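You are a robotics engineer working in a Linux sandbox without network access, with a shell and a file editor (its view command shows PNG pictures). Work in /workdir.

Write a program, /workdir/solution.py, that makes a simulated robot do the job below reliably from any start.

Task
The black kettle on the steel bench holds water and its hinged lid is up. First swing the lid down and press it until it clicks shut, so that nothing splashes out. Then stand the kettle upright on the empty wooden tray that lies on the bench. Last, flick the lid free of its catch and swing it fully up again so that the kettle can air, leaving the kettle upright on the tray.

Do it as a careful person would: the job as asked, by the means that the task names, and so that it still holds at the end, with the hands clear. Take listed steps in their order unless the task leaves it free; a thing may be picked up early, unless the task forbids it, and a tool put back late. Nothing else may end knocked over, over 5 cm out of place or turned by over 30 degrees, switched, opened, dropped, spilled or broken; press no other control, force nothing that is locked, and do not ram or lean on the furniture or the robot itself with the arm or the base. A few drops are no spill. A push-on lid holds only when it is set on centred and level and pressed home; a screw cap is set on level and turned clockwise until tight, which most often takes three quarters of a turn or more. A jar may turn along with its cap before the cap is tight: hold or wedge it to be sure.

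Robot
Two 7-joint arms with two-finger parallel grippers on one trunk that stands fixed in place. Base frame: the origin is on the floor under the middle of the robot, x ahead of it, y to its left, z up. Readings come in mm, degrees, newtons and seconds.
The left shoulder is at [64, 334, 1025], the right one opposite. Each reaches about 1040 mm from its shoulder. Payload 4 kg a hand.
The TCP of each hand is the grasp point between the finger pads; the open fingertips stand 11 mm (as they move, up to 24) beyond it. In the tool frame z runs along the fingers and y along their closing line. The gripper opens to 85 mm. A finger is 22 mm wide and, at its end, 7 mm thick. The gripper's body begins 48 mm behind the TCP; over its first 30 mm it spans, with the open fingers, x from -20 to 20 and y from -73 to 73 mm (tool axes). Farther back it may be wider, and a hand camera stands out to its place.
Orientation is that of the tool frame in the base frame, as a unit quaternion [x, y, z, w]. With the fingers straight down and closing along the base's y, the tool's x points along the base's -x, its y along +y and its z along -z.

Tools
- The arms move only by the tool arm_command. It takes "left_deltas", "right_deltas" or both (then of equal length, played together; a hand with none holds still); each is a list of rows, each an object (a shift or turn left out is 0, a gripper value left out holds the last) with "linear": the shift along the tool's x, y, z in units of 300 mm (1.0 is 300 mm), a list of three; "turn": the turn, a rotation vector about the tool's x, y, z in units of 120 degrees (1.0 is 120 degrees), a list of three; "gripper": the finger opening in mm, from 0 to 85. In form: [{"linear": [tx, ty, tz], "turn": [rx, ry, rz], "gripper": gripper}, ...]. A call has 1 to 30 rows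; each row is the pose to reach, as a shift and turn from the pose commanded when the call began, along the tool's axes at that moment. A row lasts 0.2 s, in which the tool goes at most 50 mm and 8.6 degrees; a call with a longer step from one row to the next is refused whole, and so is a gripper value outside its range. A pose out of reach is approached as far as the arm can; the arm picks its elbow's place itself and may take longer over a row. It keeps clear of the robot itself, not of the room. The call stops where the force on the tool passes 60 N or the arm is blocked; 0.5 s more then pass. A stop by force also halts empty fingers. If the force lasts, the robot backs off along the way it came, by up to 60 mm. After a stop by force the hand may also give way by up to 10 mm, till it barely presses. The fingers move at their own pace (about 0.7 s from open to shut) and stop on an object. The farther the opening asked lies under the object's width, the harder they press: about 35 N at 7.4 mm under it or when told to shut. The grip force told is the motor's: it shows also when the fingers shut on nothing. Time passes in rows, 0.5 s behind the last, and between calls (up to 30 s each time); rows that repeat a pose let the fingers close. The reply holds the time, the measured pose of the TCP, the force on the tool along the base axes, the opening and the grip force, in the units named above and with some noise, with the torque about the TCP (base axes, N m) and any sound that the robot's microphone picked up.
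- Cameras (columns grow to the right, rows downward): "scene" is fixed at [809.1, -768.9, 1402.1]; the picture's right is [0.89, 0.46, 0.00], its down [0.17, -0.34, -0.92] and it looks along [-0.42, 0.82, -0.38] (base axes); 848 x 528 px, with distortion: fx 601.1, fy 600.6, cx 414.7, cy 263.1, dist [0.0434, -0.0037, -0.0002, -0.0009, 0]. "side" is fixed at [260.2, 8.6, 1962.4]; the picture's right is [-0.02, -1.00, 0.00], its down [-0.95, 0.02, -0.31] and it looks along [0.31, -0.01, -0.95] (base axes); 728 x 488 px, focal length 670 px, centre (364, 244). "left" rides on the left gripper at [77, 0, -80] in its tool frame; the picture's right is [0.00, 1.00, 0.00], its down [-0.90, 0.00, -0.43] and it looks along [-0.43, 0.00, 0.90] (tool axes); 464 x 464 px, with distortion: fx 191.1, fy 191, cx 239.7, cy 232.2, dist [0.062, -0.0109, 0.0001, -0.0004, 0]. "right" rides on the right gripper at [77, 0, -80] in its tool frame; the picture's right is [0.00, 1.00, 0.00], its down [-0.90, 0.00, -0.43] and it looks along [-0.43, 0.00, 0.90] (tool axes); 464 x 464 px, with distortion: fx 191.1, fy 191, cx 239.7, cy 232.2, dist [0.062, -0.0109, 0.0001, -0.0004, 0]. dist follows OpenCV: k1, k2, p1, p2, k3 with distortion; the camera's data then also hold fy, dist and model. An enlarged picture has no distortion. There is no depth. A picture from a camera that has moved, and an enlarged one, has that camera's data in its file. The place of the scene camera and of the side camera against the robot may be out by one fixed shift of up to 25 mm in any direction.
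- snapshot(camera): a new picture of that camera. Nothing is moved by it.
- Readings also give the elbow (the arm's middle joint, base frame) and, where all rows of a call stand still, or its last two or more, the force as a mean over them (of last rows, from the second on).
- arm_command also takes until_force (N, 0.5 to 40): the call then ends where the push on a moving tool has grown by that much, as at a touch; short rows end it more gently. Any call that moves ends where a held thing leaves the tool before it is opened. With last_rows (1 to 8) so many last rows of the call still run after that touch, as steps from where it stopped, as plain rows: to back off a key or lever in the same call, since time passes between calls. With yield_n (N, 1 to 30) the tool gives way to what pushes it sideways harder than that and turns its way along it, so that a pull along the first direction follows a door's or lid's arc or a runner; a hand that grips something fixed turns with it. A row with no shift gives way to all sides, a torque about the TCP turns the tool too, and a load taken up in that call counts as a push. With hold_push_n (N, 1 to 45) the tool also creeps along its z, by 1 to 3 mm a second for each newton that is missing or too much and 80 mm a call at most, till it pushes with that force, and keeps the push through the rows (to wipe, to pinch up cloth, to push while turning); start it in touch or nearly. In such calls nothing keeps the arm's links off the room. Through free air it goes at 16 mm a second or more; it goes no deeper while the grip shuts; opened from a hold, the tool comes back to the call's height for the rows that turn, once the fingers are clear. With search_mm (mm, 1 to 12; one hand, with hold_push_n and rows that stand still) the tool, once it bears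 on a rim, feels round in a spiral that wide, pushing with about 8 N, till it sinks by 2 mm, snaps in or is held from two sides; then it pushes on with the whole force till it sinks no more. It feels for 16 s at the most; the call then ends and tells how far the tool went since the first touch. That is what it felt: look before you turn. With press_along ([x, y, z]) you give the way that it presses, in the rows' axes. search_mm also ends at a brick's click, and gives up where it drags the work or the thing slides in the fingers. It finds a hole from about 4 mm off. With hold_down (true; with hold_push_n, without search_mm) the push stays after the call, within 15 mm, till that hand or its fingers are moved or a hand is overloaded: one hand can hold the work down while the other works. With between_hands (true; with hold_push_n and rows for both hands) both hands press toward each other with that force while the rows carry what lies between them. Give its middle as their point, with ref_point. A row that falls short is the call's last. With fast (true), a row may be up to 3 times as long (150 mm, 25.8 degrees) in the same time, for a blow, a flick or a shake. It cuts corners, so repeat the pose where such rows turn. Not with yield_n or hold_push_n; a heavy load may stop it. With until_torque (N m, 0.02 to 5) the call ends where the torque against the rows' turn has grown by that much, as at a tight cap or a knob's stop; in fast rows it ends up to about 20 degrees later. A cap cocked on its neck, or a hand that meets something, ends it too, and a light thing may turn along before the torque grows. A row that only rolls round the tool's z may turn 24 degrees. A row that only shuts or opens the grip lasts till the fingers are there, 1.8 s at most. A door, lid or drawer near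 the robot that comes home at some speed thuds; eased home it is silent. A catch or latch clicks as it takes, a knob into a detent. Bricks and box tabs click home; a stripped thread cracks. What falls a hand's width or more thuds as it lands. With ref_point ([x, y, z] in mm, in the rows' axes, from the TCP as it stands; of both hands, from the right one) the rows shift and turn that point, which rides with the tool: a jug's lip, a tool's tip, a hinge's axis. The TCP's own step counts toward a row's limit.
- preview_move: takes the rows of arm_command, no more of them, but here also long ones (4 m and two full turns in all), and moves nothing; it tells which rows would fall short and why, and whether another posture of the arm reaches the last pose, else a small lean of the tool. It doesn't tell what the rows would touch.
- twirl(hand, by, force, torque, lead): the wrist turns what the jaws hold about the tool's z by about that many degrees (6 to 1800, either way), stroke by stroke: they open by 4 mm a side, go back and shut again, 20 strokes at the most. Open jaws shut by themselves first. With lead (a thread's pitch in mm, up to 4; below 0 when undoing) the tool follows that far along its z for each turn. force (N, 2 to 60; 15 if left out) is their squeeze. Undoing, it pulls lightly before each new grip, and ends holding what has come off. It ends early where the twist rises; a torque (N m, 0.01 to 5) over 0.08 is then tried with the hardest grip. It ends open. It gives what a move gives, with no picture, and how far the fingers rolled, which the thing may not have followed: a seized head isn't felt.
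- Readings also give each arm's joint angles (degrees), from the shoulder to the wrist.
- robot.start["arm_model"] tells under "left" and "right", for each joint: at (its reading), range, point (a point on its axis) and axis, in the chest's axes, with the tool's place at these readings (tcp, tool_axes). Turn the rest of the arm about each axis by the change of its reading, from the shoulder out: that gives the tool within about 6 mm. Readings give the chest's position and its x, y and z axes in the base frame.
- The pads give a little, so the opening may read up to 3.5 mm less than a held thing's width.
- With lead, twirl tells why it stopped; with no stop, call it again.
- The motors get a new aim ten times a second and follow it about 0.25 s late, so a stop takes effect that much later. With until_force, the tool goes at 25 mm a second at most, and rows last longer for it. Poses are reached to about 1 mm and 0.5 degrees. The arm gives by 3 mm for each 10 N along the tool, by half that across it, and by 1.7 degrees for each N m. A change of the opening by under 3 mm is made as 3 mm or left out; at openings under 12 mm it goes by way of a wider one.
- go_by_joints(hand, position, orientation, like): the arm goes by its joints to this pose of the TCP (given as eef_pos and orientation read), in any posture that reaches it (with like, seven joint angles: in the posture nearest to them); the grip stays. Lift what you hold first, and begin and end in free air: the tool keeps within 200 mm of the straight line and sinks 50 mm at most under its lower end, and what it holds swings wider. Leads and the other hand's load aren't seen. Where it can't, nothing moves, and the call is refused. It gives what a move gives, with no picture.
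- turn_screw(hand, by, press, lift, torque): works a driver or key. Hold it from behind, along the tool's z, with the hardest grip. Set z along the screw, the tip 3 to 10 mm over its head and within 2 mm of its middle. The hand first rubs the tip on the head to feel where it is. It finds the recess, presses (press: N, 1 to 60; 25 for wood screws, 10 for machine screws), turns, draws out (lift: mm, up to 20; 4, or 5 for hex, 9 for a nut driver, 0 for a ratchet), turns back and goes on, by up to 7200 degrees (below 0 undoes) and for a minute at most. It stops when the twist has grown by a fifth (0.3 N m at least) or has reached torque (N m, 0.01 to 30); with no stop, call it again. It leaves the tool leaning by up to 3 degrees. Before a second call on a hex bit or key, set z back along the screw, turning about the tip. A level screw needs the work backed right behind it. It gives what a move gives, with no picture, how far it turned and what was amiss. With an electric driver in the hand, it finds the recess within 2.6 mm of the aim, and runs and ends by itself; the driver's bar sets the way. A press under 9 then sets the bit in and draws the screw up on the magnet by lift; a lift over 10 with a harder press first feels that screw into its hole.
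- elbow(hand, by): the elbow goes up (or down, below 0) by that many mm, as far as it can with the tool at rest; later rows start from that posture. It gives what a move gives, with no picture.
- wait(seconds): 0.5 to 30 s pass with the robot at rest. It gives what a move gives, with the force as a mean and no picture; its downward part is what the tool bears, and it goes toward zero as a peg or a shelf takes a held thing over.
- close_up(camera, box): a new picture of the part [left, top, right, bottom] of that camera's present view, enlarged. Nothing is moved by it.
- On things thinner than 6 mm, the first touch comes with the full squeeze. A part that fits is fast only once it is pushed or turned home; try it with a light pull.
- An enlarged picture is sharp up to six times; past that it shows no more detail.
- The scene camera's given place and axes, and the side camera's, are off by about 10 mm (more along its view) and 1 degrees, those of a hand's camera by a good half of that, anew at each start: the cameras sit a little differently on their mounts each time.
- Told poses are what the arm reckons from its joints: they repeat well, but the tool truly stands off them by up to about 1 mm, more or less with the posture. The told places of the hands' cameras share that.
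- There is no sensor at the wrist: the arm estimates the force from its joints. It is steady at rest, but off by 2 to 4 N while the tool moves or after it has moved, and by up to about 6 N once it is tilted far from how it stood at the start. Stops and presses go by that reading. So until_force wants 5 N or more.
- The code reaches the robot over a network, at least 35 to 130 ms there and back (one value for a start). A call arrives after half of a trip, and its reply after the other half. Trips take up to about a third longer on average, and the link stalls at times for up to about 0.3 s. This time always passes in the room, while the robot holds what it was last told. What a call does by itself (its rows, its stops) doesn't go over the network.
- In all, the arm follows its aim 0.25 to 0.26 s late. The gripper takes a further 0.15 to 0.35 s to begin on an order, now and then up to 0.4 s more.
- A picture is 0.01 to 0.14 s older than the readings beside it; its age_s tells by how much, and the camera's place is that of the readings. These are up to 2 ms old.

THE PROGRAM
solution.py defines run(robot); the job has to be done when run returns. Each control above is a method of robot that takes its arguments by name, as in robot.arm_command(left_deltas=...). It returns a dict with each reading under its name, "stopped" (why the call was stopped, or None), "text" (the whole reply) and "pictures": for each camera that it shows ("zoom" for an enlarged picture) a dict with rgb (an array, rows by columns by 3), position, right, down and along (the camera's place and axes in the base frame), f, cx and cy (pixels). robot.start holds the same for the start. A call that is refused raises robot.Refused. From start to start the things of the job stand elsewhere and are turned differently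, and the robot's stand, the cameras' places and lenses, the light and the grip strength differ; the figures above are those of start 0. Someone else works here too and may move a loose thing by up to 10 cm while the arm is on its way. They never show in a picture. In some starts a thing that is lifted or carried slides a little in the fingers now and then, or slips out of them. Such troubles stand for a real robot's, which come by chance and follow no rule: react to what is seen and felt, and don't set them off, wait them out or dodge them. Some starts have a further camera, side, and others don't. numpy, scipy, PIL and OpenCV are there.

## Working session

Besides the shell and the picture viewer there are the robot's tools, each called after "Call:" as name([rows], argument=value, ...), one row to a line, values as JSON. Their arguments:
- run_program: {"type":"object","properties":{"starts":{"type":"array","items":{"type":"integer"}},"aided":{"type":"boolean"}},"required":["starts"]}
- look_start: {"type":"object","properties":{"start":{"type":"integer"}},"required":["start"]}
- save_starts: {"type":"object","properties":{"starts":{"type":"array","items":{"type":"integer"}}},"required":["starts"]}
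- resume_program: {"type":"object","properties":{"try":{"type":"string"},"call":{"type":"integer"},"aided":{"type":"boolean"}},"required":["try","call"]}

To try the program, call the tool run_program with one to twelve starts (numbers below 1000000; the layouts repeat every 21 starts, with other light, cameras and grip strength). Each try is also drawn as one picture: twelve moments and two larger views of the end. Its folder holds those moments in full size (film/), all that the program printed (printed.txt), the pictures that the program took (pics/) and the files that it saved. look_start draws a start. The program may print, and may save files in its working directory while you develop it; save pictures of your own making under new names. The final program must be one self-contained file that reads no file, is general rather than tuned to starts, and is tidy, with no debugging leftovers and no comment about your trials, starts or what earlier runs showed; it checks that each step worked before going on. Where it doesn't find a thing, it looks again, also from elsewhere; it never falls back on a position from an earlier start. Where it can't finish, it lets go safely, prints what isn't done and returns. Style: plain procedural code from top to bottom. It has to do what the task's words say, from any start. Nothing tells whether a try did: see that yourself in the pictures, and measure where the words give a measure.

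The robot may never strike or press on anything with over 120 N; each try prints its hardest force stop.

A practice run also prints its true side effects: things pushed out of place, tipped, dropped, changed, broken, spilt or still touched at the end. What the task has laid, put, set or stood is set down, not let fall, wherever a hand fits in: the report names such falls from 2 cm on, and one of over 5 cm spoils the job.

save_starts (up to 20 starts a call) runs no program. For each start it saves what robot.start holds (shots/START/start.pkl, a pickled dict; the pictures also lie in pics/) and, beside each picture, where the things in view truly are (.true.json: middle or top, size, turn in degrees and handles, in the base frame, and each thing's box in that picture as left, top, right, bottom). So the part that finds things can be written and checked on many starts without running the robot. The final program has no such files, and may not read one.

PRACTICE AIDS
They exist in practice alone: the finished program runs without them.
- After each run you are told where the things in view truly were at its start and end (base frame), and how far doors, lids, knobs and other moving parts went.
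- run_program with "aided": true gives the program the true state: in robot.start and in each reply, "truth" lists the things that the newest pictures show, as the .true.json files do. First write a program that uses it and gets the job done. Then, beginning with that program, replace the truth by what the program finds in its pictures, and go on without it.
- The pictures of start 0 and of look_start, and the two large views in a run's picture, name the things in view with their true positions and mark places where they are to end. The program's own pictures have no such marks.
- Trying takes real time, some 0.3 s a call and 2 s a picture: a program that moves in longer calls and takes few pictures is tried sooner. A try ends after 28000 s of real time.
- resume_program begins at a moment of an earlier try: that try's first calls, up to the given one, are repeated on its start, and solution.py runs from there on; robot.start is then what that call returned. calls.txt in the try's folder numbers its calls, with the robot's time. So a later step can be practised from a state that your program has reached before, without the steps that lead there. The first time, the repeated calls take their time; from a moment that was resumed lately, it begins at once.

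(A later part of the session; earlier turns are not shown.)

Call:
resume_program(try="012_start0", call=75, aided=true)

```text
start 0: the program ran to its end; ended at 136 s after 12 calls; force stops 0; side effects: kettle is still touched; picture: runs/013_start0/film.png
truly, at the start (base frame, mm): kettle lid middle [622.0, -226.0, 1105.0], turned to 74.9 degrees (shut 0.0, open 82.0); kettle middle [615.0, -240.0, 948.0], turned 61.0 degrees; wood tray top [555.0, 243.0, 856.0], turned 88.0 degrees
truly, at the end (base frame, mm): kettle lid middle [614.0, -263.0, 1051.0], turned to -0.0 degrees (shut 0.0, open 82.0); kettle middle [624.0, -238.0, 950.0], turned 66.0 degrees; wood tray top [555.0, 243.0, 856.0], turned 88.0 degrees; kettle switch middle [721.0, -255.0, 873.0], turned to 0.0 degrees (shut 0.0, open 14.0); middle bench drawer middle [561.0, -85.0, 724.0], slid to 0.0 (shut 0.0, open 340.0); measuring cup middle [926.0, -75.0, 882.0], turned 10.0 degrees; china spoon middle [964.0, -44.0, 859.0], turned 176.0 degrees; measuring cup middle [936.0, 14.0, 876.0], turned -157.0 degrees; right box clip middle [1034.0, -124.0, 922.0], turned to 197.0 degrees (shut 0.0, open 198.0); measuring cup middle [998.0, 34.0, 882.0], turned -60.0 degrees; clip box middle [1033.0, -10.0, 900.0], turned -92.0 degrees; label roll middle [1039.0, -23.0, 881.0], turned -90.0 degrees; wooden tray middle [555.0, 243.0, 861.0], turned 88.0 degrees; paper-wrapped straw middle [1063.0, -68.0, 857.0], turned 10.0 degrees; paper-wrapped straw middle [1061.0, -54.0, 857.0], turned 10.0 degrees; paper-wrapped straw middle [1059.0, -10.0, 857.0], turned -1.0 degrees
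truly, parts that move: kettle lid turns from 0 (shut) to 82 (open) degrees: 74.9 at the start, -0 to 74.9 on the way, -0 at the end; kettle switch turns from 0 (shut) to 14 (open) degrees: 0 at the start, 0 to 0 on the way, 0 at the end; middle bench drawer slides from 0 (shut) to 340 (open) mm: 0 at the start, 0 to 0 on the way, 0 at the end; right box clip turns from 0 (shut) to 198 (open) degrees: 197 at the start, 197 to 197 on the way, 197 at the end
start 130.1 [659.8, -151.6, 974.0] [-0.7, 2.0, 2.1] [1.05, -0.25, 0.32] 43.8 34.5 [38.8, 56.8, -13.0, 100.4, -21.2, -71.6, -17.6] [337.2, 113.9, 1257.0] None
up 131.2 [657.6, -154.9, 974.8] [-0.3, -0.7, -11.7] [1.44, -0.49, 0.24] 43.8 34.2 [38.9, 56.1, -12.9, 100.6, -21.1, -70.4, -16.8] [334.8, 114.9, 1261.0] None
up 131.9 [657.4, -153.9, 975.1] [-0.6, 0.0, -11.2] [1.53, -0.47, 0.15] 43.8 33.6 [38.9, 55.9, -13.0, 100.8, -21.3, -70.1, -16.5] [334.1, 115.8, 1262.0] None
up 132.8 [657.2, -154.3, 975.5] [-0.6, 0.0, -11.5] [1.58, -0.36, 0.15] 43.8 34.3 [38.8, 55.5, -13.1, 100.8, -21.6, -69.2, -16.1] [333.0, 117.8, 1265.1] None
up 134.0 [657.9, -152.1, 976.8] [-3.6, 0.1, 1.7] [1.0, -0.27, 0.3] 43.0 32.3 [39.1, 55.1, -12.2, 101.1, -21.6, -68.8, -14.9] [330.1, 117.3, 1267.1] stopped in row 1 (left hand): the arm was blocked; the commanded pose is now the measured one
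up 134.8 [656.3, -152.6, 977.0] [-2.0, -2.6, -6.2] [1.21, -0.38, 0.35] 42.7 30.9 [39.2, 54.4, -12.3, 101.4, -22.1, -67.6, -14.2] [327.9, 118.8, 1271.0] None
up 135.6 [656.9, -150.9, 979.7] [-1.2, -1.3, -12.8] [1.46, -0.29, 0.17] 42.7 31.0 [39.2, 53.7, -12.1, 101.5, -22.6, -66.7, -13.3] [325.9, 119.9, 1274.9] None
```

```bash
cd /workdir; ls; ls runs; cat dev/mk.sh; wc -l src/*; cat src/a_head.py src/b_plan.py
```

```text
dev
pics
runs
shots
solution.py
src
start0
tab.py
003_start10
003_start2
003_start4
004_start2
005_start2
006_start17
007_start5
008_start4
009_start16
010_start0
010_start12
011_start0
011_start1
011_start11
011_start15
011_start18
011_start3
011_start6
011_start8
012_start0
012_start8
013_start0
#!/bin/bash
cd /workdir; cat src/a_head.py <(echo;echo) src/[b-z]_*.py "$@" > solution.py; python3 -c "import solution" && wc -l solution.py; rm -rf __pycache__
   98 src/a_head.py
  260 src/b_plan.py
  104 src/c_move.py
  309 src/d_sight.py
  126 src/e_find.py
  180 src/f_job.py
 1077 total
"""Shut the kettle's lid, stand the kettle on the wooden tray, and open the lid again.

Lengths are in mm, angles in degrees, poses are 4 x 4 matrices in the base frame.
The kettle's frame has its origin in the middle of the foot, x towards the handle, z up.
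The lid's frame has its origin on the hinge and the kettle's axes when the lid is shut.
"""
import cv2
import numpy as np
from scipy.spatial.transform import Rotation

HANDS = ("left", "right")
SIDE = {"left": 1, "right": -1}
OTHER = {"left": "right", "right": "left"}
UP = np.array([0.0, 0.0, 1.0])

BENCH_HEIGHT = 850.0            # a first guess; the pictures refine it
HINGE = (62.0, 0.0, 199.0)
KNOB_REACH = 74.0               # from the hinge to the knob's axis
HANDLE_REACH = 124.5            # from the kettle's axis to the handle's upright bar
LID_UP, LID_STOP = 75.0, 82.0   # the lid stays up from LID_UP on
TRAY_SIZE = (360.0, 200.0)
TRAY_FLOOR, TRAY_RIM = 6.0, 22.0
CARRY_HEIGHT = 45.0
HANDLE_ROLL = 38.0
REST_POSTURE = (-66, 10, 0, 66, -47, 104, 47)
VIEW_DISTANCE = 400.0
FAINTEST_EDGE = 2.0
SLID = (30, 30, 0, 0, 0, 10)
HELD = (8, 8, 10, 5, 5, 5)


class Trouble(Exception):
    """A step cannot be finished."""


# ---------------------------------------------------------------- poses

def pose_of(position=(0, 0, 0), rotation=np.eye(3)):
    pose = np.eye(4)
    pose[:3, :3] = rotation
    pose[:3, 3] = position
    return pose


def shift(x=0.0, y=0.0, z=0.0):
    return pose_of((x, y, z))


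def turn(axis, angle):
    return pose_of(rotation=Rotation.from_euler(axis, angle, degrees=True).as_matrix())


def standing(x, y, z, yaw):
    return shift(x, y, z) @ turn("z", yaw)


def yaw_of(pose):
    return np.degrees(np.arctan2(pose[1, 0], pose[0, 0]))


def wrapped(angle):
    return (angle + 180) % 360 - 180


def applied(pose, points):
    return points @ pose[:3, :3].T + pose[:3, 3]


def direction(azimuth, elevation=0.0):
    a, e = np.radians([azimuth, elevation])
    return np.array([np.cos(a) * np.cos(e), np.sin(a) * np.cos(e), np.sin(e)])


def tool_pose(position, z_axis, x_axis):
    return pose_of(position, np.column_stack([x_axis, np.cross(z_axis, x_axis), z_axis]))


def apart(a, b):
    """Distance and angle between two poses."""
    angle = Rotation.from_matrix(a[:3, :3].T @ b[:3, :3]).magnitude()
    return np.linalg.norm(a[:3, 3] - b[:3, 3]), np.degrees(angle)


def between(a, b, count):
    """Poses in even steps from a (left out) to b."""
    spin = Rotation.from_matrix(a[:3, :3].T @ b[:3, :3]).as_rotvec()
    return [pose_of(a[:3, 3] + (b[:3, 3] - a[:3, 3]) * t, a[:3, :3] @ Rotation.from_rotvec(spin * t).as_matrix())
            for t in np.arange(1, count + 1) / count]


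def raised(pose, height):
    return shift(z=max(0.0, height - pose[2, 3])) @ pose


def lid_frame(angle):
    return shift(*HINGE) @ turn("y", angle)


# ---------------------------------------------------------------- reach and clearance

# Balls (x, y, z, radius) in the tool frame that cover the hand behind its fingers.
HAND_BALLS = np.array([[0, 42, -58, 22], [0, -42, -58, 22], [0, 0, -80, 34], [0, 0, -125, 48], [0, 0, -185, 48],
                       [0, 0, -245, 50], [77, 0, -85, 25], [58, 28, -170, 28], [58, -28, -170, 28]], float)


def read_arm(start, hand):
    model = start["arm_model"][hand]
    chest = pose_of(start["chest position"], np.array(start["chest axes"], float).T)
    axes = np.array(model["axis"], float) @ chest[:3, :3].T
    return {"at": np.radians(model["at"]), "limits": np.radians(model["range"]),
            "axes": axes / np.linalg.norm(axes, axis=1, keepdims=True),
            "points": applied(chest, np.array(model["point"], float)),
            "tool": chest @ pose_of(model["tcp"], np.array(model["tool_axes"]).T)}


def forward(arm, joints):
    """Tool poses, joint axes and joint places for many postures (radians) at once."""
    count = len(joints)
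    rotation, offset = np.tile(np.eye(3), (count, 1, 1)), np.zeros((count, 3))
    axes, places = np.empty((count, 7, 3)), np.empty((count, 7, 3))
    for i, (axis, point) in enumerate(zip(arm["axes"], arm["points"])):
        axes[:, i], places[:, i] = rotation @ axis, rotation @ point + offset
        cross = np.cross(np.eye(3), axis)
        angle = (joints[:, i] - arm["at"][i])[:, None, None]
        rotation = rotation @ (np.eye(3) + np.sin(angle) * cross + (1 - np.cos(angle)) * (cross @ cross))
        offset = places[:, i] - rotation @ point
    chain = np.tile(np.eye(4), (count, 1, 1))
    chain[:, :3, :3], chain[:, :3, 3] = rotation, offset
    return chain @ arm["tool"], axes, places


def inverse(arm, joints, goals, rounds):
    """Postures near the given ones that reach the goals, and whether they do."""
    low, high = arm["limits"].T
    for left in range(rounds, -1, -1):
        tool, axes, places = forward(arm, joints)
        spin = Rotation.from_matrix(goals[:, :3, :3] @ tool[:, :3, :3].transpose(0, 2, 1)).as_rotvec()
        error = np.hstack([(goals[:, :3, 3] - tool[:, :3, 3]) / 300, spin])
        if left == 0:
            return joints, np.linalg.norm(error, axis=1) < 0.01
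        rates = np.concatenate([np.cross(axes, tool[:, None, :3, 3] - places) / 300, axes], axis=2)
        jacobian = rates.transpose(0, 2, 1)
        inward = -0.12 * (left > 2) * ((2 * joints - low - high) / (high - low))[..., None] ** 7
        wanted = np.linalg.solve(jacobian @ rates + 0.001 * np.eye(6), error[..., None] - jacobian @ inward)
        step = (inward + rates @ wanted)[..., 0]
        joints = np.clip(joints + step / np.maximum(1, np.abs(step).max(axis=1, keepdims=True) / 0.5), low, high)


def arm_balls(arm, joints):
    """Middles (posture, ball, xyz) and radii of balls that cover the arm."""
    tool, _, places = forward(arm, joints)
    shoulder, elbow, wrist = places[:, 1], places[:, 3], places[:, 5]
    links = [shoulder + (elbow - shoulder) * t for t in (0.5, 0.75)] + \
            [elbow + (wrist - elbow) * t for t in (0, 0.25, 0.5, 0.75, 1)]
    hand = HAND_BALLS[:, :3] @ tool[:, :3, :3].transpose(0, 2, 1) + tool[:, None, :3, 3]
    return np.concatenate([hand, np.stack(links, axis=1)], axis=1), np.r_[HAND_BALLS[:, 3], [58.0] * len(links)]


def to_drum(points, radius, bottom, top):
    outward = np.hypot(points[..., 0], points[..., 1]) - radius
    upward = np.maximum(bottom - points[..., 2], points[..., 2] - top)
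    return np.hypot(np.maximum(outward, 0), np.maximum(upward, 0)) + np.minimum(np.maximum(outward, upward), 0)


def to_kettle(points, kettles, lid):
    """Distance from points (posture, ball, xyz) to the kettle, which has a pose for each posture."""
    local = (points - kettles[:, None, :3, 3]) @ kettles[:, :3, :3]
    body = to_drum(local, np.interp(local[..., 2], [0, 196], [79, 60]), 0, 200)
    spout = np.linalg.norm(local - [-66, 0, 182], axis=-1) - 20
    handle = np.linalg.norm(local - np.clip(local, [60, 0, 40], [HANDLE_REACH, 0, 181]), axis=-1) - 12
    cover = to_drum(applied(np.linalg.inv(lid_frame(lid)), local) + [HINGE[0], 0, 0], 59, -8, 8)
    return np.min([body, spout, handle, cover], axis=0)


def to_room(world, hand, points, radii):
    """The least gap that each posture leaves to the bench, the things at its back and the robot."""
    x, y, z = np.moveaxis(points, -1, 0)
    bench = np.where(x < 220, z - world["bench"] - 55, z - world["bench"] - TRAY_RIM)
    clutter = np.maximum(850 - x, z - world["bench"] - np.interp(x, [880, 1000], [120, 330]))
    clutter += np.interp(y, [-500, -400, -200, -100], [0, 90, 90, 0])
    pole = np.hypot(x, y) - 50
    column = np.where(z < 1080, np.hypot(x - 60, np.abs(y) - 330) - 55, 500)
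    others, sizes = arm_balls(world["arms"][OTHER[hand]], joints_of(world, OTHER[hand])[None])
    other = (np.linalg.norm(points[:, :, None] - others[0], axis=-1) - sizes).min(axis=2) - 20
    return (np.min([bench, clutter, pole, column, other], axis=0) - radii).min(axis=1)


def joints_of(world, hand):
    return np.radians(world["reading"][hand + "_joint angles"])


def seed_postures(world, hand, goals):
    """Elbow-up postures of several kinds from which to look for each goal."""
    arm = world["arms"][hand]
    way = (goals @ [0, 0, -300, 1])[:, :3] - arm["points"][1]
    heading = np.degrees(np.arctan2(way[:, 1], way[:, 0])) * np.sign(arm["axes"][0, 2])
    seeds = [np.tile(joints_of(world, hand), (len(goals), 1))]
    for swing in (-45, 0, 45):
        for bend, roll, spin in ((60, 0, 90), (60, 0, -90), (-50, 0, 90), (-50, 0, -90), (60, 100, 0), (60, -100, 0)):
            seed = np.tile([swing, 25.0, swing, 90, roll, bend, spin], (len(goals), 1))
            seed[:, 0] += heading
            seeds.append(np.radians(seed))
    return np.concatenate(seeds), np.tile(np.arange(len(goals)), len(seeds))


def rank_ways(world, hand, ways, kettles, lids, costs):
    """Follow every way (a row of tool poses) with the arm's model, from many first postures.

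    kettles and lids tell how the kettle stands at each pose. The ways that the arm can follow
    with room to spare come back as choices, best first.
    """
    arm = world["arms"][hand]
    low, high = arm["limits"].T
    ways = np.asarray(ways)
    kettles = np.broadcast_to(kettles, ways.shape)
    stretch = np.linalg.norm((ways @ [0, 0, -309, 1])[..., :3] - arm["points"][1], axis=2)
    usable = np.flatnonzero((stretch.max(axis=1) < 730) & (stretch.min(axis=1) > 245))
    if not len(usable):
        return []
    _, firsts, kinds = np.unique(np.round(ways[usable, 0], 2), axis=0, return_index=True, return_inverse=True)
    seeds, kind = seed_postures(world, hand, ways[usable[firsts], 0])
    seeds, reached = inverse(arm, seeds, ways[usable[firsts[kind]], 0], 22)
    seeds, kind = seeds[reached], kind[reached]
    _, distinct = np.unique(np.column_stack([kind, np.round(seeds / 0.6)]), axis=0, return_index=True)
    seed, way = np.nonzero(kind[distinct, None] == kinds.ravel())
    first, way = seeds[distinct][seed], usable[way]
    joints = first
    cost = np.asarray(costs, float)[way] + 2.5 * np.abs(first - joints_of(world, hand)).max(axis=1)
    worst = np.zeros(len(way))
    for step, lid in enumerate(lids):
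        if not len(way):
            return []
        before = joints
        joints, reached = inverse(arm, before, ways[way, step], 5 if step else 0)
        points, radii = arm_balls(arm, joints)
        room = to_room(world, hand, points, radii)
        gaps = to_kettle(points, kettles[way, step], lid) - radii
        margin = np.degrees(np.minimum(joints - low, high - joints).min(axis=1))
        elbow = points[:, len(HAND_BALLS) + 2, 2] - world["bench"]
        swing = np.abs(joints - before).max(axis=1)
        worst = np.maximum(worst, np.maximum(0, 18 - margin) + 0.1 * np.maximum(0, 50 - room)
                           + 0.06 * np.maximum(0, 380 - elbow) + 10 * np.maximum(0, swing - 0.6))
        good = (reached & (margin > 2) & (room > 5) & (elbow > 200) & (swing < 1.5)
                & (gaps[:, 2:].min(axis=1) > 5) & (gaps[:, :2].min(axis=1) > -6))
        joints, first, way, cost, worst = joints[good], first[good], way[good], cost[good], worst[good]
    return [{"cost": cost[i] + worst[i], "hand": hand, "number": way[i], "way": ways[way[i]], "posture": first[i]}
            for i in np.argsort(cost + worst)]


# ---------------------------------------------------------------- grips and ways

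def knob_grip(azimuth, elevation):
    """Tool pose in the lid's frame that pinches the knob, with the fingertips just off the lid."""
    back = direction(azimuth, elevation)
    height = 13.5 + 10 * back[2] + 11 * np.hypot(back[0], back[1])
    return tool_pose([-KNOB_REACH, 0, height] + 13 * back, -back, direction(azimuth, elevation + 90))


def handle_grip(side, pitch, slant):
    """Tool pose in the kettle's frame with one finger through the handle's loop.

    The jaws are rolled: the inner finger lies high, under the top bar, the outer one lower,
    so that the pads' edges bear the kettle's torque and the top bar hooks on should it slide.
    """
    azimuth = side * (90 + slant)
    outward, upward = direction(azimuth - side * 90), direction(azimuth, 90 - pitch)
    roll = np.radians(HANDLE_ROLL)
    ahead = direction(azimuth, -pitch)
    position = [HANDLE_REACH, 0, 126 - 0.4 * pitch] - 2 * ahead
    return tool_pose(position, ahead, outward * np.sin(roll) + upward * np.cos(roll))


def free_height(world):
    """The height from which on the hand may travel over the kettle."""
    return world["kettle"][2, 3] + (400 if world["lid"] > 20 else 330)


def knob_way(world, grip, start, end):
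    """Tool poses and lid angles: from high up to the knob, along the lid's arc, and away."""
    angles = list(np.linspace(start, end, 6))
    arc = [world["kettle"] @ lid_frame(angle) @ grip for angle in angles]
    before, after = arc[0] @ shift(z=-90), arc[-1] @ shift(z=-70)
    top = world["kettle"][2, 3]
    high = [raised(before, top + (400 if start else 330)), raised(after, top + (400 if end else 330))]
    way = [high[0], *between(high[0], before, 2), *arc, after, *between(after, high[1], 2)]
    return way, [start] * 3 + angles + [end] * 3


def carry_track(start, goal, spin):
    """Kettle poses, lifted, from start to goal; the track bows away from the back of the bench."""
    track = []
    for t in np.linspace(0, 1, 8):
        x, y = start[:2, 3] + (goal[:2] - start[:2, 3]) * t
        x -= max(0.0, x - 620) * min(1.0, 1.5 * np.sin(np.pi * t))
        track.append(standing(x, y, start[2, 3] + CARRY_HEIGHT, yaw_of(start) + spin * t))
    return track


def carry_way(world, grip, goal, spin):
    """Tool poses and kettle poses: from high up to the handle, over to the goal, down, and away."""
    kettle = world["kettle"]
    track = [kettle, *carry_track(kettle, goal, spin), standing(*goal, yaw_of(kettle) + spin)]
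    before, after = kettle @ grip @ shift(z=-90), track[-1] @ grip @ shift(z=-65)
    high = [raised(pose, free_height(world)) for pose in (before, after)]
    way = [high[0], *between(high[0], before, 2), *(pose @ grip for pose in track), after,
           *between(after, high[1], 2)]
    return way, [kettle] * 3 + track + [track[-1]] * 3


def rank_for_both(world, ways, kettles, lids, costs, details):
    """The choices of either hand while the other one rests, each with the details of its way."""
    resting = {**world, "reading": {hand + "_joint angles": REST_POSTURE for hand in HANDS}}
    found = [choice for hand in HANDS for choice in rank_ways(resting, hand, ways, kettles, lids, costs)]
    return [{**choice, **details[choice["number"]]} for choice in sorted(found, key=lambda choice: choice["cost"])]


def plan_lid(world, end):
    """Choices for swinging the lid by its knob."""
    kinds = [(azimuth, elevation) for azimuth in range(0, 360, 15) for elevation in (10, 20, 32, 48, 65, 90, 115)]
    grips = [knob_grip(*kind) for kind in kinds]
    ways, lids = zip(*(knob_way(world, grip, world["lid"], end) for grip in grips))
    costs = [0.03 * abs(elevation - 60) + 0.2 * max(0, 30 - elevation) for _, elevation in kinds]
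    return rank_for_both(world, ways, world["kettle"], lids[0], costs, [{"grip": grip} for grip in grips])


def plan_carry(world, goal):
    """Choices for carrying the kettle to the goal."""
    kinds = [(side, pitch, slant, spin) for side in (1, -1) for pitch in (0, 12, 24) for slant in (-12, 0, 12)
             for spin in range(-140, 141, 20)]
    details = [{"grip": handle_grip(side, pitch, slant), "spin": spin} for side, pitch, slant, spin in kinds]
    ways, kettles = zip(*(carry_way(world, detail["grip"], goal, detail["spin"]) for detail in details))
    costs = [0.4 * pitch + 0.6 * abs(slant) + 0.03 * abs(spin) for _, pitch, slant, spin in kinds]
    return rank_for_both(world, ways, np.array(kettles), [0] * len(ways[0]), costs, details)


def view_pose(world, hand, middle, azimuth, elevation, roll, glance):
    """Tool pose whose camera looks at a point from that side; with a glance, the point lies off centre."""
    back = direction(azimuth, elevation)
    eye = tool_pose(middle + VIEW_DISTANCE * back, -back, direction(azimuth, elevation + 90))
    return eye @ turn("z", roll) @ turn("x", glance) @ shift(*-world["lenses"][hand]["in_tool"][:3, 3])


def plan_views(world, hand, middle, pattern, cost_of):
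    """Choices for viewing a point, with the hand at each (roll, glance) of the pattern in turn.

    The views are every third pose of the way. cost_of(azimuth, elevation) rates the side to look from.
    """
    ways, costs = [], []
    for azimuth in range(0, 360, 20):
        for elevation in (35, 47, 60):
            for roll in (-90, 0, 90, 180):
                stops = [view_pose(world, hand, middle, azimuth, elevation, roll + r, glance) for r, glance in pattern]
                way = [raised(stops[0], free_height(world))]
                for stop in [*stops, raised(stops[-1], free_height(world))]:
                    way += between(way[-1], stop, 3)
                ways.append(way)
            costs += [cost_of(azimuth, elevation)] * 4
    return rank_ways(world, hand, ways, world["kettle"], [world["lid"]] * len(ways[0]), costs)
```

```bash
cd /workdir; cat src/c_move.py src/f_job.py
```

```text
# ---------------------------------------------------------------- moving

def note(world, reply):
    """Keep the readings of a reply and count the clicks heard."""
    if "left_eef_pos" in reply:
        world["reading"] = reply
    world["clicks"] += "click" in reply["text"]
    return reply


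def tcp(world, hand):
    reading = world["reading"]
    return pose_of(reading[hand + "_eef_pos"], Rotation.from_quat(reading[hand + "_orientation"]).as_matrix())


def gap_of(world, hand):
    return world["reading"][hand + "_finger_gap"]


def load_on(world, hand):
    """The downward force on the hand at rest."""
    return -note(world, world["robot"].wait(seconds=0.6))[hand + "_ft_force"][2]


def rows_to(start, poses):
    steps = np.linalg.inv(start) @ np.array(poses)
    spins = np.degrees(Rotation.from_matrix(steps[:, :3, :3]).as_rotvec())
    return [{"linear": (step[:3, 3] / 300).tolist(), "turn": (spin / 120).tolist()} for step, spin in zip(steps, spins)]


def in_steps(start, way, pace):
    """The way, cut into steps of at most pace mm and a matching angle."""
    poses = [start]
    for goal in way:
        length, angle = apart(poses[-1], goal)
        poses += between(poses[-1], goal, int(max(length, 5.5 * angle) / pace) + 1)
    return poses[1:]


def move(world, hand, way, pace=40, **stops):
    """Follow a way of tool poses; False if the hand was stopped or fell short."""
    start = tcp(world, hand)
    poses = in_steps(start, way, pace)
    for first in range(0, len(poses), 22):
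        part = poses[first:first + 22]
        reply = note(world, world["robot"].arm_command(**{hand + "_deltas": rows_to(start, part)}, **stops))
        if reply["stopped"] or "out of reach" in reply["text"]:
            return False
        start = part[-1]
    return True


def set_fingers(world, hand, opening):
    note(world, world["robot"].arm_command(**{hand + "_deltas": [{"gripper": float(opening)}]}))


def in_reach(world, hand, way):
    """Whether the arm, as it stands, can follow the way."""
    try:
        reply = note(world, world["robot"].preview_move(**{hand + "_deltas": rows_to(tcp(world, hand), way)}))
    except world["robot"].Refused:
        return False
    return "every row is in reach" in reply["text"]


def travel(world, hand, pose, posture):
    """Go by the joints from one high pose to another; False if the arm does not get there."""
    try:
        note(world, world["robot"].go_by_joints(
            hand=hand, position=pose[:3, 3].tolist(), orientation=Rotation.from_matrix(pose[:3, :3]).as_quat().tolist(),
            like=np.degrees(posture).tolist()))
    except world["robot"].Refused as refusal:
        print("DEV refused", hand, refusal)
        return False
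    note(world, world["robot"].wait(seconds=0.5))
    return max(apart(tcp(world, hand), pose)) < 6


def rest(world, hand):
    """Bring a hand that is high up to its place at the side, from where it overlooks the bench."""
    posture = np.radians(REST_POSTURE)
    goal = forward(world["arms"][hand], posture[None])[0][0]
    if max(apart(tcp(world, hand), goal)) < 15:
        return
    for _ in range(4):
        if travel(world, hand, goal, posture):
            return
        move(world, hand, between(tcp(world, hand), raised(goal, world["bench"] + 470), 3)[:1])
    raise Trouble(f"the {hand} arm cannot get out of the way")


def get_ready(world, choices):
    """Bring a hand to the beginning of the first way that it can follow, and give that choice."""
    for number in (0, 1, 2, 4, 8, 16, 32, 64):
        if number < len(choices):
            choice = choices[number]
            hand, way = choice["hand"], choice["way"]
            rest(world, OTHER[hand])
            if travel(world, hand, way[0], choice["posture"]) and in_reach(world, hand, way):
                return choice
            print("DEV not ready", number, hand)
    return None


# ---------------------------------------------------------------- the job

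def reach_for(world, choice, grip, opening):
    """Bring the open fingers to a grip (kettle frame), looking again on the way; False if things have changed."""
    hand, planned, lid = choice["hand"], world["kettle"], world["lid"]

    def unchanged(camera, slack):
        return check_kettle(world, [camera]) and world["lid"] == lid and apart(world["kettle"] @ grip, planned @ grip)[0] < slack

    set_fingers(world, hand, opening)
    if not unchanged(OTHER[hand], 20):
        print("DEV watcher says changed")
    world.update(kettle=planned, lid=lid)
    if not move(world, hand, choice["way"][1:3]):
        return False
    for distance, slack in ((40, 30), (0, 12)):
        if not unchanged(hand, slack):
            return False
        planned = world["kettle"]
        if not move(world, hand, [planned @ grip @ shift(z=-distance)], pace=15):
            return False
    return unchanged(hand, 6)


def back_off(world, hand, distance=70):
    """Draw a hand that holds nothing back along its fingers and raise it."""
    if tcp(world, hand)[2, 3] < world["bench"] + 395:
        back = tcp(world, hand) @ shift(z=-distance)
        move(world, hand, [back], pace=20)
        move(world, hand, [raised(back, free_height(world))])


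def swing_lid(world, end):
    """Take the lid by its knob and swing it to that angle; shut, it is pressed home. True if that was done."""
    choice = get_ready(world, plan_lid(world, end))
    if not choice:
        return False
    hand, grip = choice["hand"], choice["grip"]
    done = reach_for(world, choice, lid_frame(world["lid"]) @ grip, 50)
    if done:
        set_fingers(world, hand, 20)
        print("DEV knob gap", gap_of(world, hand), world["reading"][hand + "_grip_force"])
        done = 21 < gap_of(world, hand) < 28
    if done:
        hold = np.linalg.inv(world["kettle"] @ lid_frame(world["lid"])) @ tcp(world, hand)
        angles = np.linspace(world["lid"], end, 21)[1:]
        done = move(world, hand, [world["kettle"] @ lid_frame(angle) @ hold for angle in angles])
        world["lid"] = LID_STOP if end else 0
    if done and end == 0:
        move(world, hand, [shift(z=-12) @ tcp(world, hand)], pace=3, until_force=11)
    set_fingers(world, hand, 50)
    back_off(world, hand)
    return done


def shut_lid(world):
    for _ in range(5):
        clicks = world["clicks"]
        pressed = swing_lid(world, 0)
        take_stock(world)
        print("DEV shut", pressed, world["clicks"] - clicks, world["lid"])
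        if world["lid"] == 0 and (pressed or world["clicks"] > clicks):
            return
    raise Trouble("the lid would not shut")


def open_lid(world):
    for _ in range(5):
        swing_lid(world, LID_STOP - 0.5)
        take_stock(world)
        if world["lid"] >= LID_UP:
            return
    raise Trouble("the lid would not open")


def carry_choices(world, goal):
    """The choices for carrying the kettle to the goal after which the lid can still be opened."""
    choices = plan_carry(world, goal)
    for spin in dict.fromkeys(choice["spin"] for choice in choices):
        there = {**world, "kettle": standing(*goal, yaw_of(world["kettle"]) + spin)}
        opening = plan_lid(there, LID_STOP)
        if opening and opening[0]["cost"] < 15:
            return [choice for choice in choices if choice["spin"] == spin] + choices
    return choices


def weigh_and_look(world, hand, empty):
    """Whether the hand still bears the kettle; a picture tells how it hangs in the fingers."""
    load = load_on(world, hand) - empty
    world["kettle"] = tcp(world, hand) @ world["held"]
    seen = check_kettle(world, [hand], HELD)
    print("DEV load", round(load, 1), "gap", gap_of(world, hand), seen, apart(world["held"], np.linalg.inv(tcp(world, hand)) @ world["kettle"]))
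    world["held"] = np.linalg.inv(tcp(world, hand)) @ world["kettle"]
    return load > 7


def carry_to(world, hand, poses, pace=18):
    """Move the kettle that a hand holds through these poses."""
    done = move(world, hand, [pose @ np.linalg.inv(world["held"]) for pose in poses], pace)
    world["kettle"] = tcp(world, hand) @ world["held"]
    return done


def watch_tray(world, hand):
    """Look with the free hand where the tray lies now."""
    middle = world["tray"][:3, 3]
    rim = applied(world["tray"], outline_marks())
    balls = np.vstack([robot_balls(world, [OTHER[hand]]), kettle_balls(world["kettle"], 0)])

    def hidden(azimuth, elevation):
        return 30 * np.mean(~unhidden(middle + VIEW_DISTANCE * direction(azimuth, elevation), rim, balls))

    for choice in plan_views(world, hand, middle + 100 * UP, [(0, 0)], hidden)[:3]:
        if travel(world, hand, choice["way"][0], choice["posture"]):
            break
    return fit_tray(world, [look(world, hand, middle, 300)], world["tray"]) or search_tray(world, [hand])


def outline_marks():
    corners = tray_parts()[0][1]
    return np.linspace(corners, np.roll(corners, 1, axis=0), 8)[:, ::6].reshape(-1, 3)


def carry(world, goal):
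    """Carry the kettle by its handle to the goal."""
    choice = get_ready(world, carry_choices(world, goal))
    if not choice:
        return False
    hand, grip = choice["hand"], choice["grip"]
    print("DEV carry", hand, choice["spin"], round(choice["cost"], 1), grip[:3, 2])
    if reach_for(world, choice, grip, 70):
        empty = load_on(world, hand)
        set_fingers(world, hand, 0)
        world["held"] = np.linalg.inv(tcp(world, hand)) @ world["kettle"]
        track = carry_track(world["kettle"], goal, choice["spin"])
        carry_to(world, hand, track[:1], pace=8)
        for part in (track[1:4], track[4:]):
            if not weigh_and_look(world, hand, empty):
                break
            carry_to(world, hand, part)
        print("DEV tray seen", watch_tray(world, OTHER[hand]))
        weigh_and_look(world, hand, empty)
        place = standing(*world["tray"][:2, 3], world["bench"] + TRAY_FLOOR, yaw_of(track[-1]))
        carry_to(world, hand, [shift(z=CARRY_HEIGHT - TRAY_FLOOR) @ place])
        carry_to(world, hand, [place], pace=5)
        for _ in range(4):
            load = load_on(world, hand) - empty
            print("DEV down", round(load, 1))
            if load < 4:
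                break
            move(world, hand, [shift(z=-2.5) @ tcp(world, hand)])
        world["kettle"] = place
        set_fingers(world, hand, 70)
    back_off(world, hand, 65)
    return True


def run(robot):
    start = robot.start
    world = {"robot": robot, "reading": start, "clicks": 0, "bench": BENCH_HEIGHT, "lid": LID_UP,
             "kettle": shift(600, 0, BENCH_HEIGHT),
             "arms": {hand: read_arm(start, hand) for hand in HANDS}, "mounts": {hand: np.eye(4) for hand in HANDS}}
    world["lenses"] = {hand: {**start["pictures"][hand], "in_tool": np.linalg.inv(tcp(world, hand))
                              @ camera_pose(start["pictures"][hand])} for hand in HANDS}
    for hand in HANDS:
        move(world, hand, [raised(tcp(world, hand), world["bench"] + 385)])
    find_kettle(world)
    for hand in HANDS:
        rest(world, OTHER[hand])
        calibrate(world, hand)
    shut_lid(world)
    find_tray(world)
    for _ in range(3):
        carry(world, world["tray"][:3, 3] + TRAY_FLOOR * UP)
        take_stock(world)
        if (on_tray(world, world["kettle"][:3, 3]) < [80, 14]).all():
            break
    open_lid(world)
```

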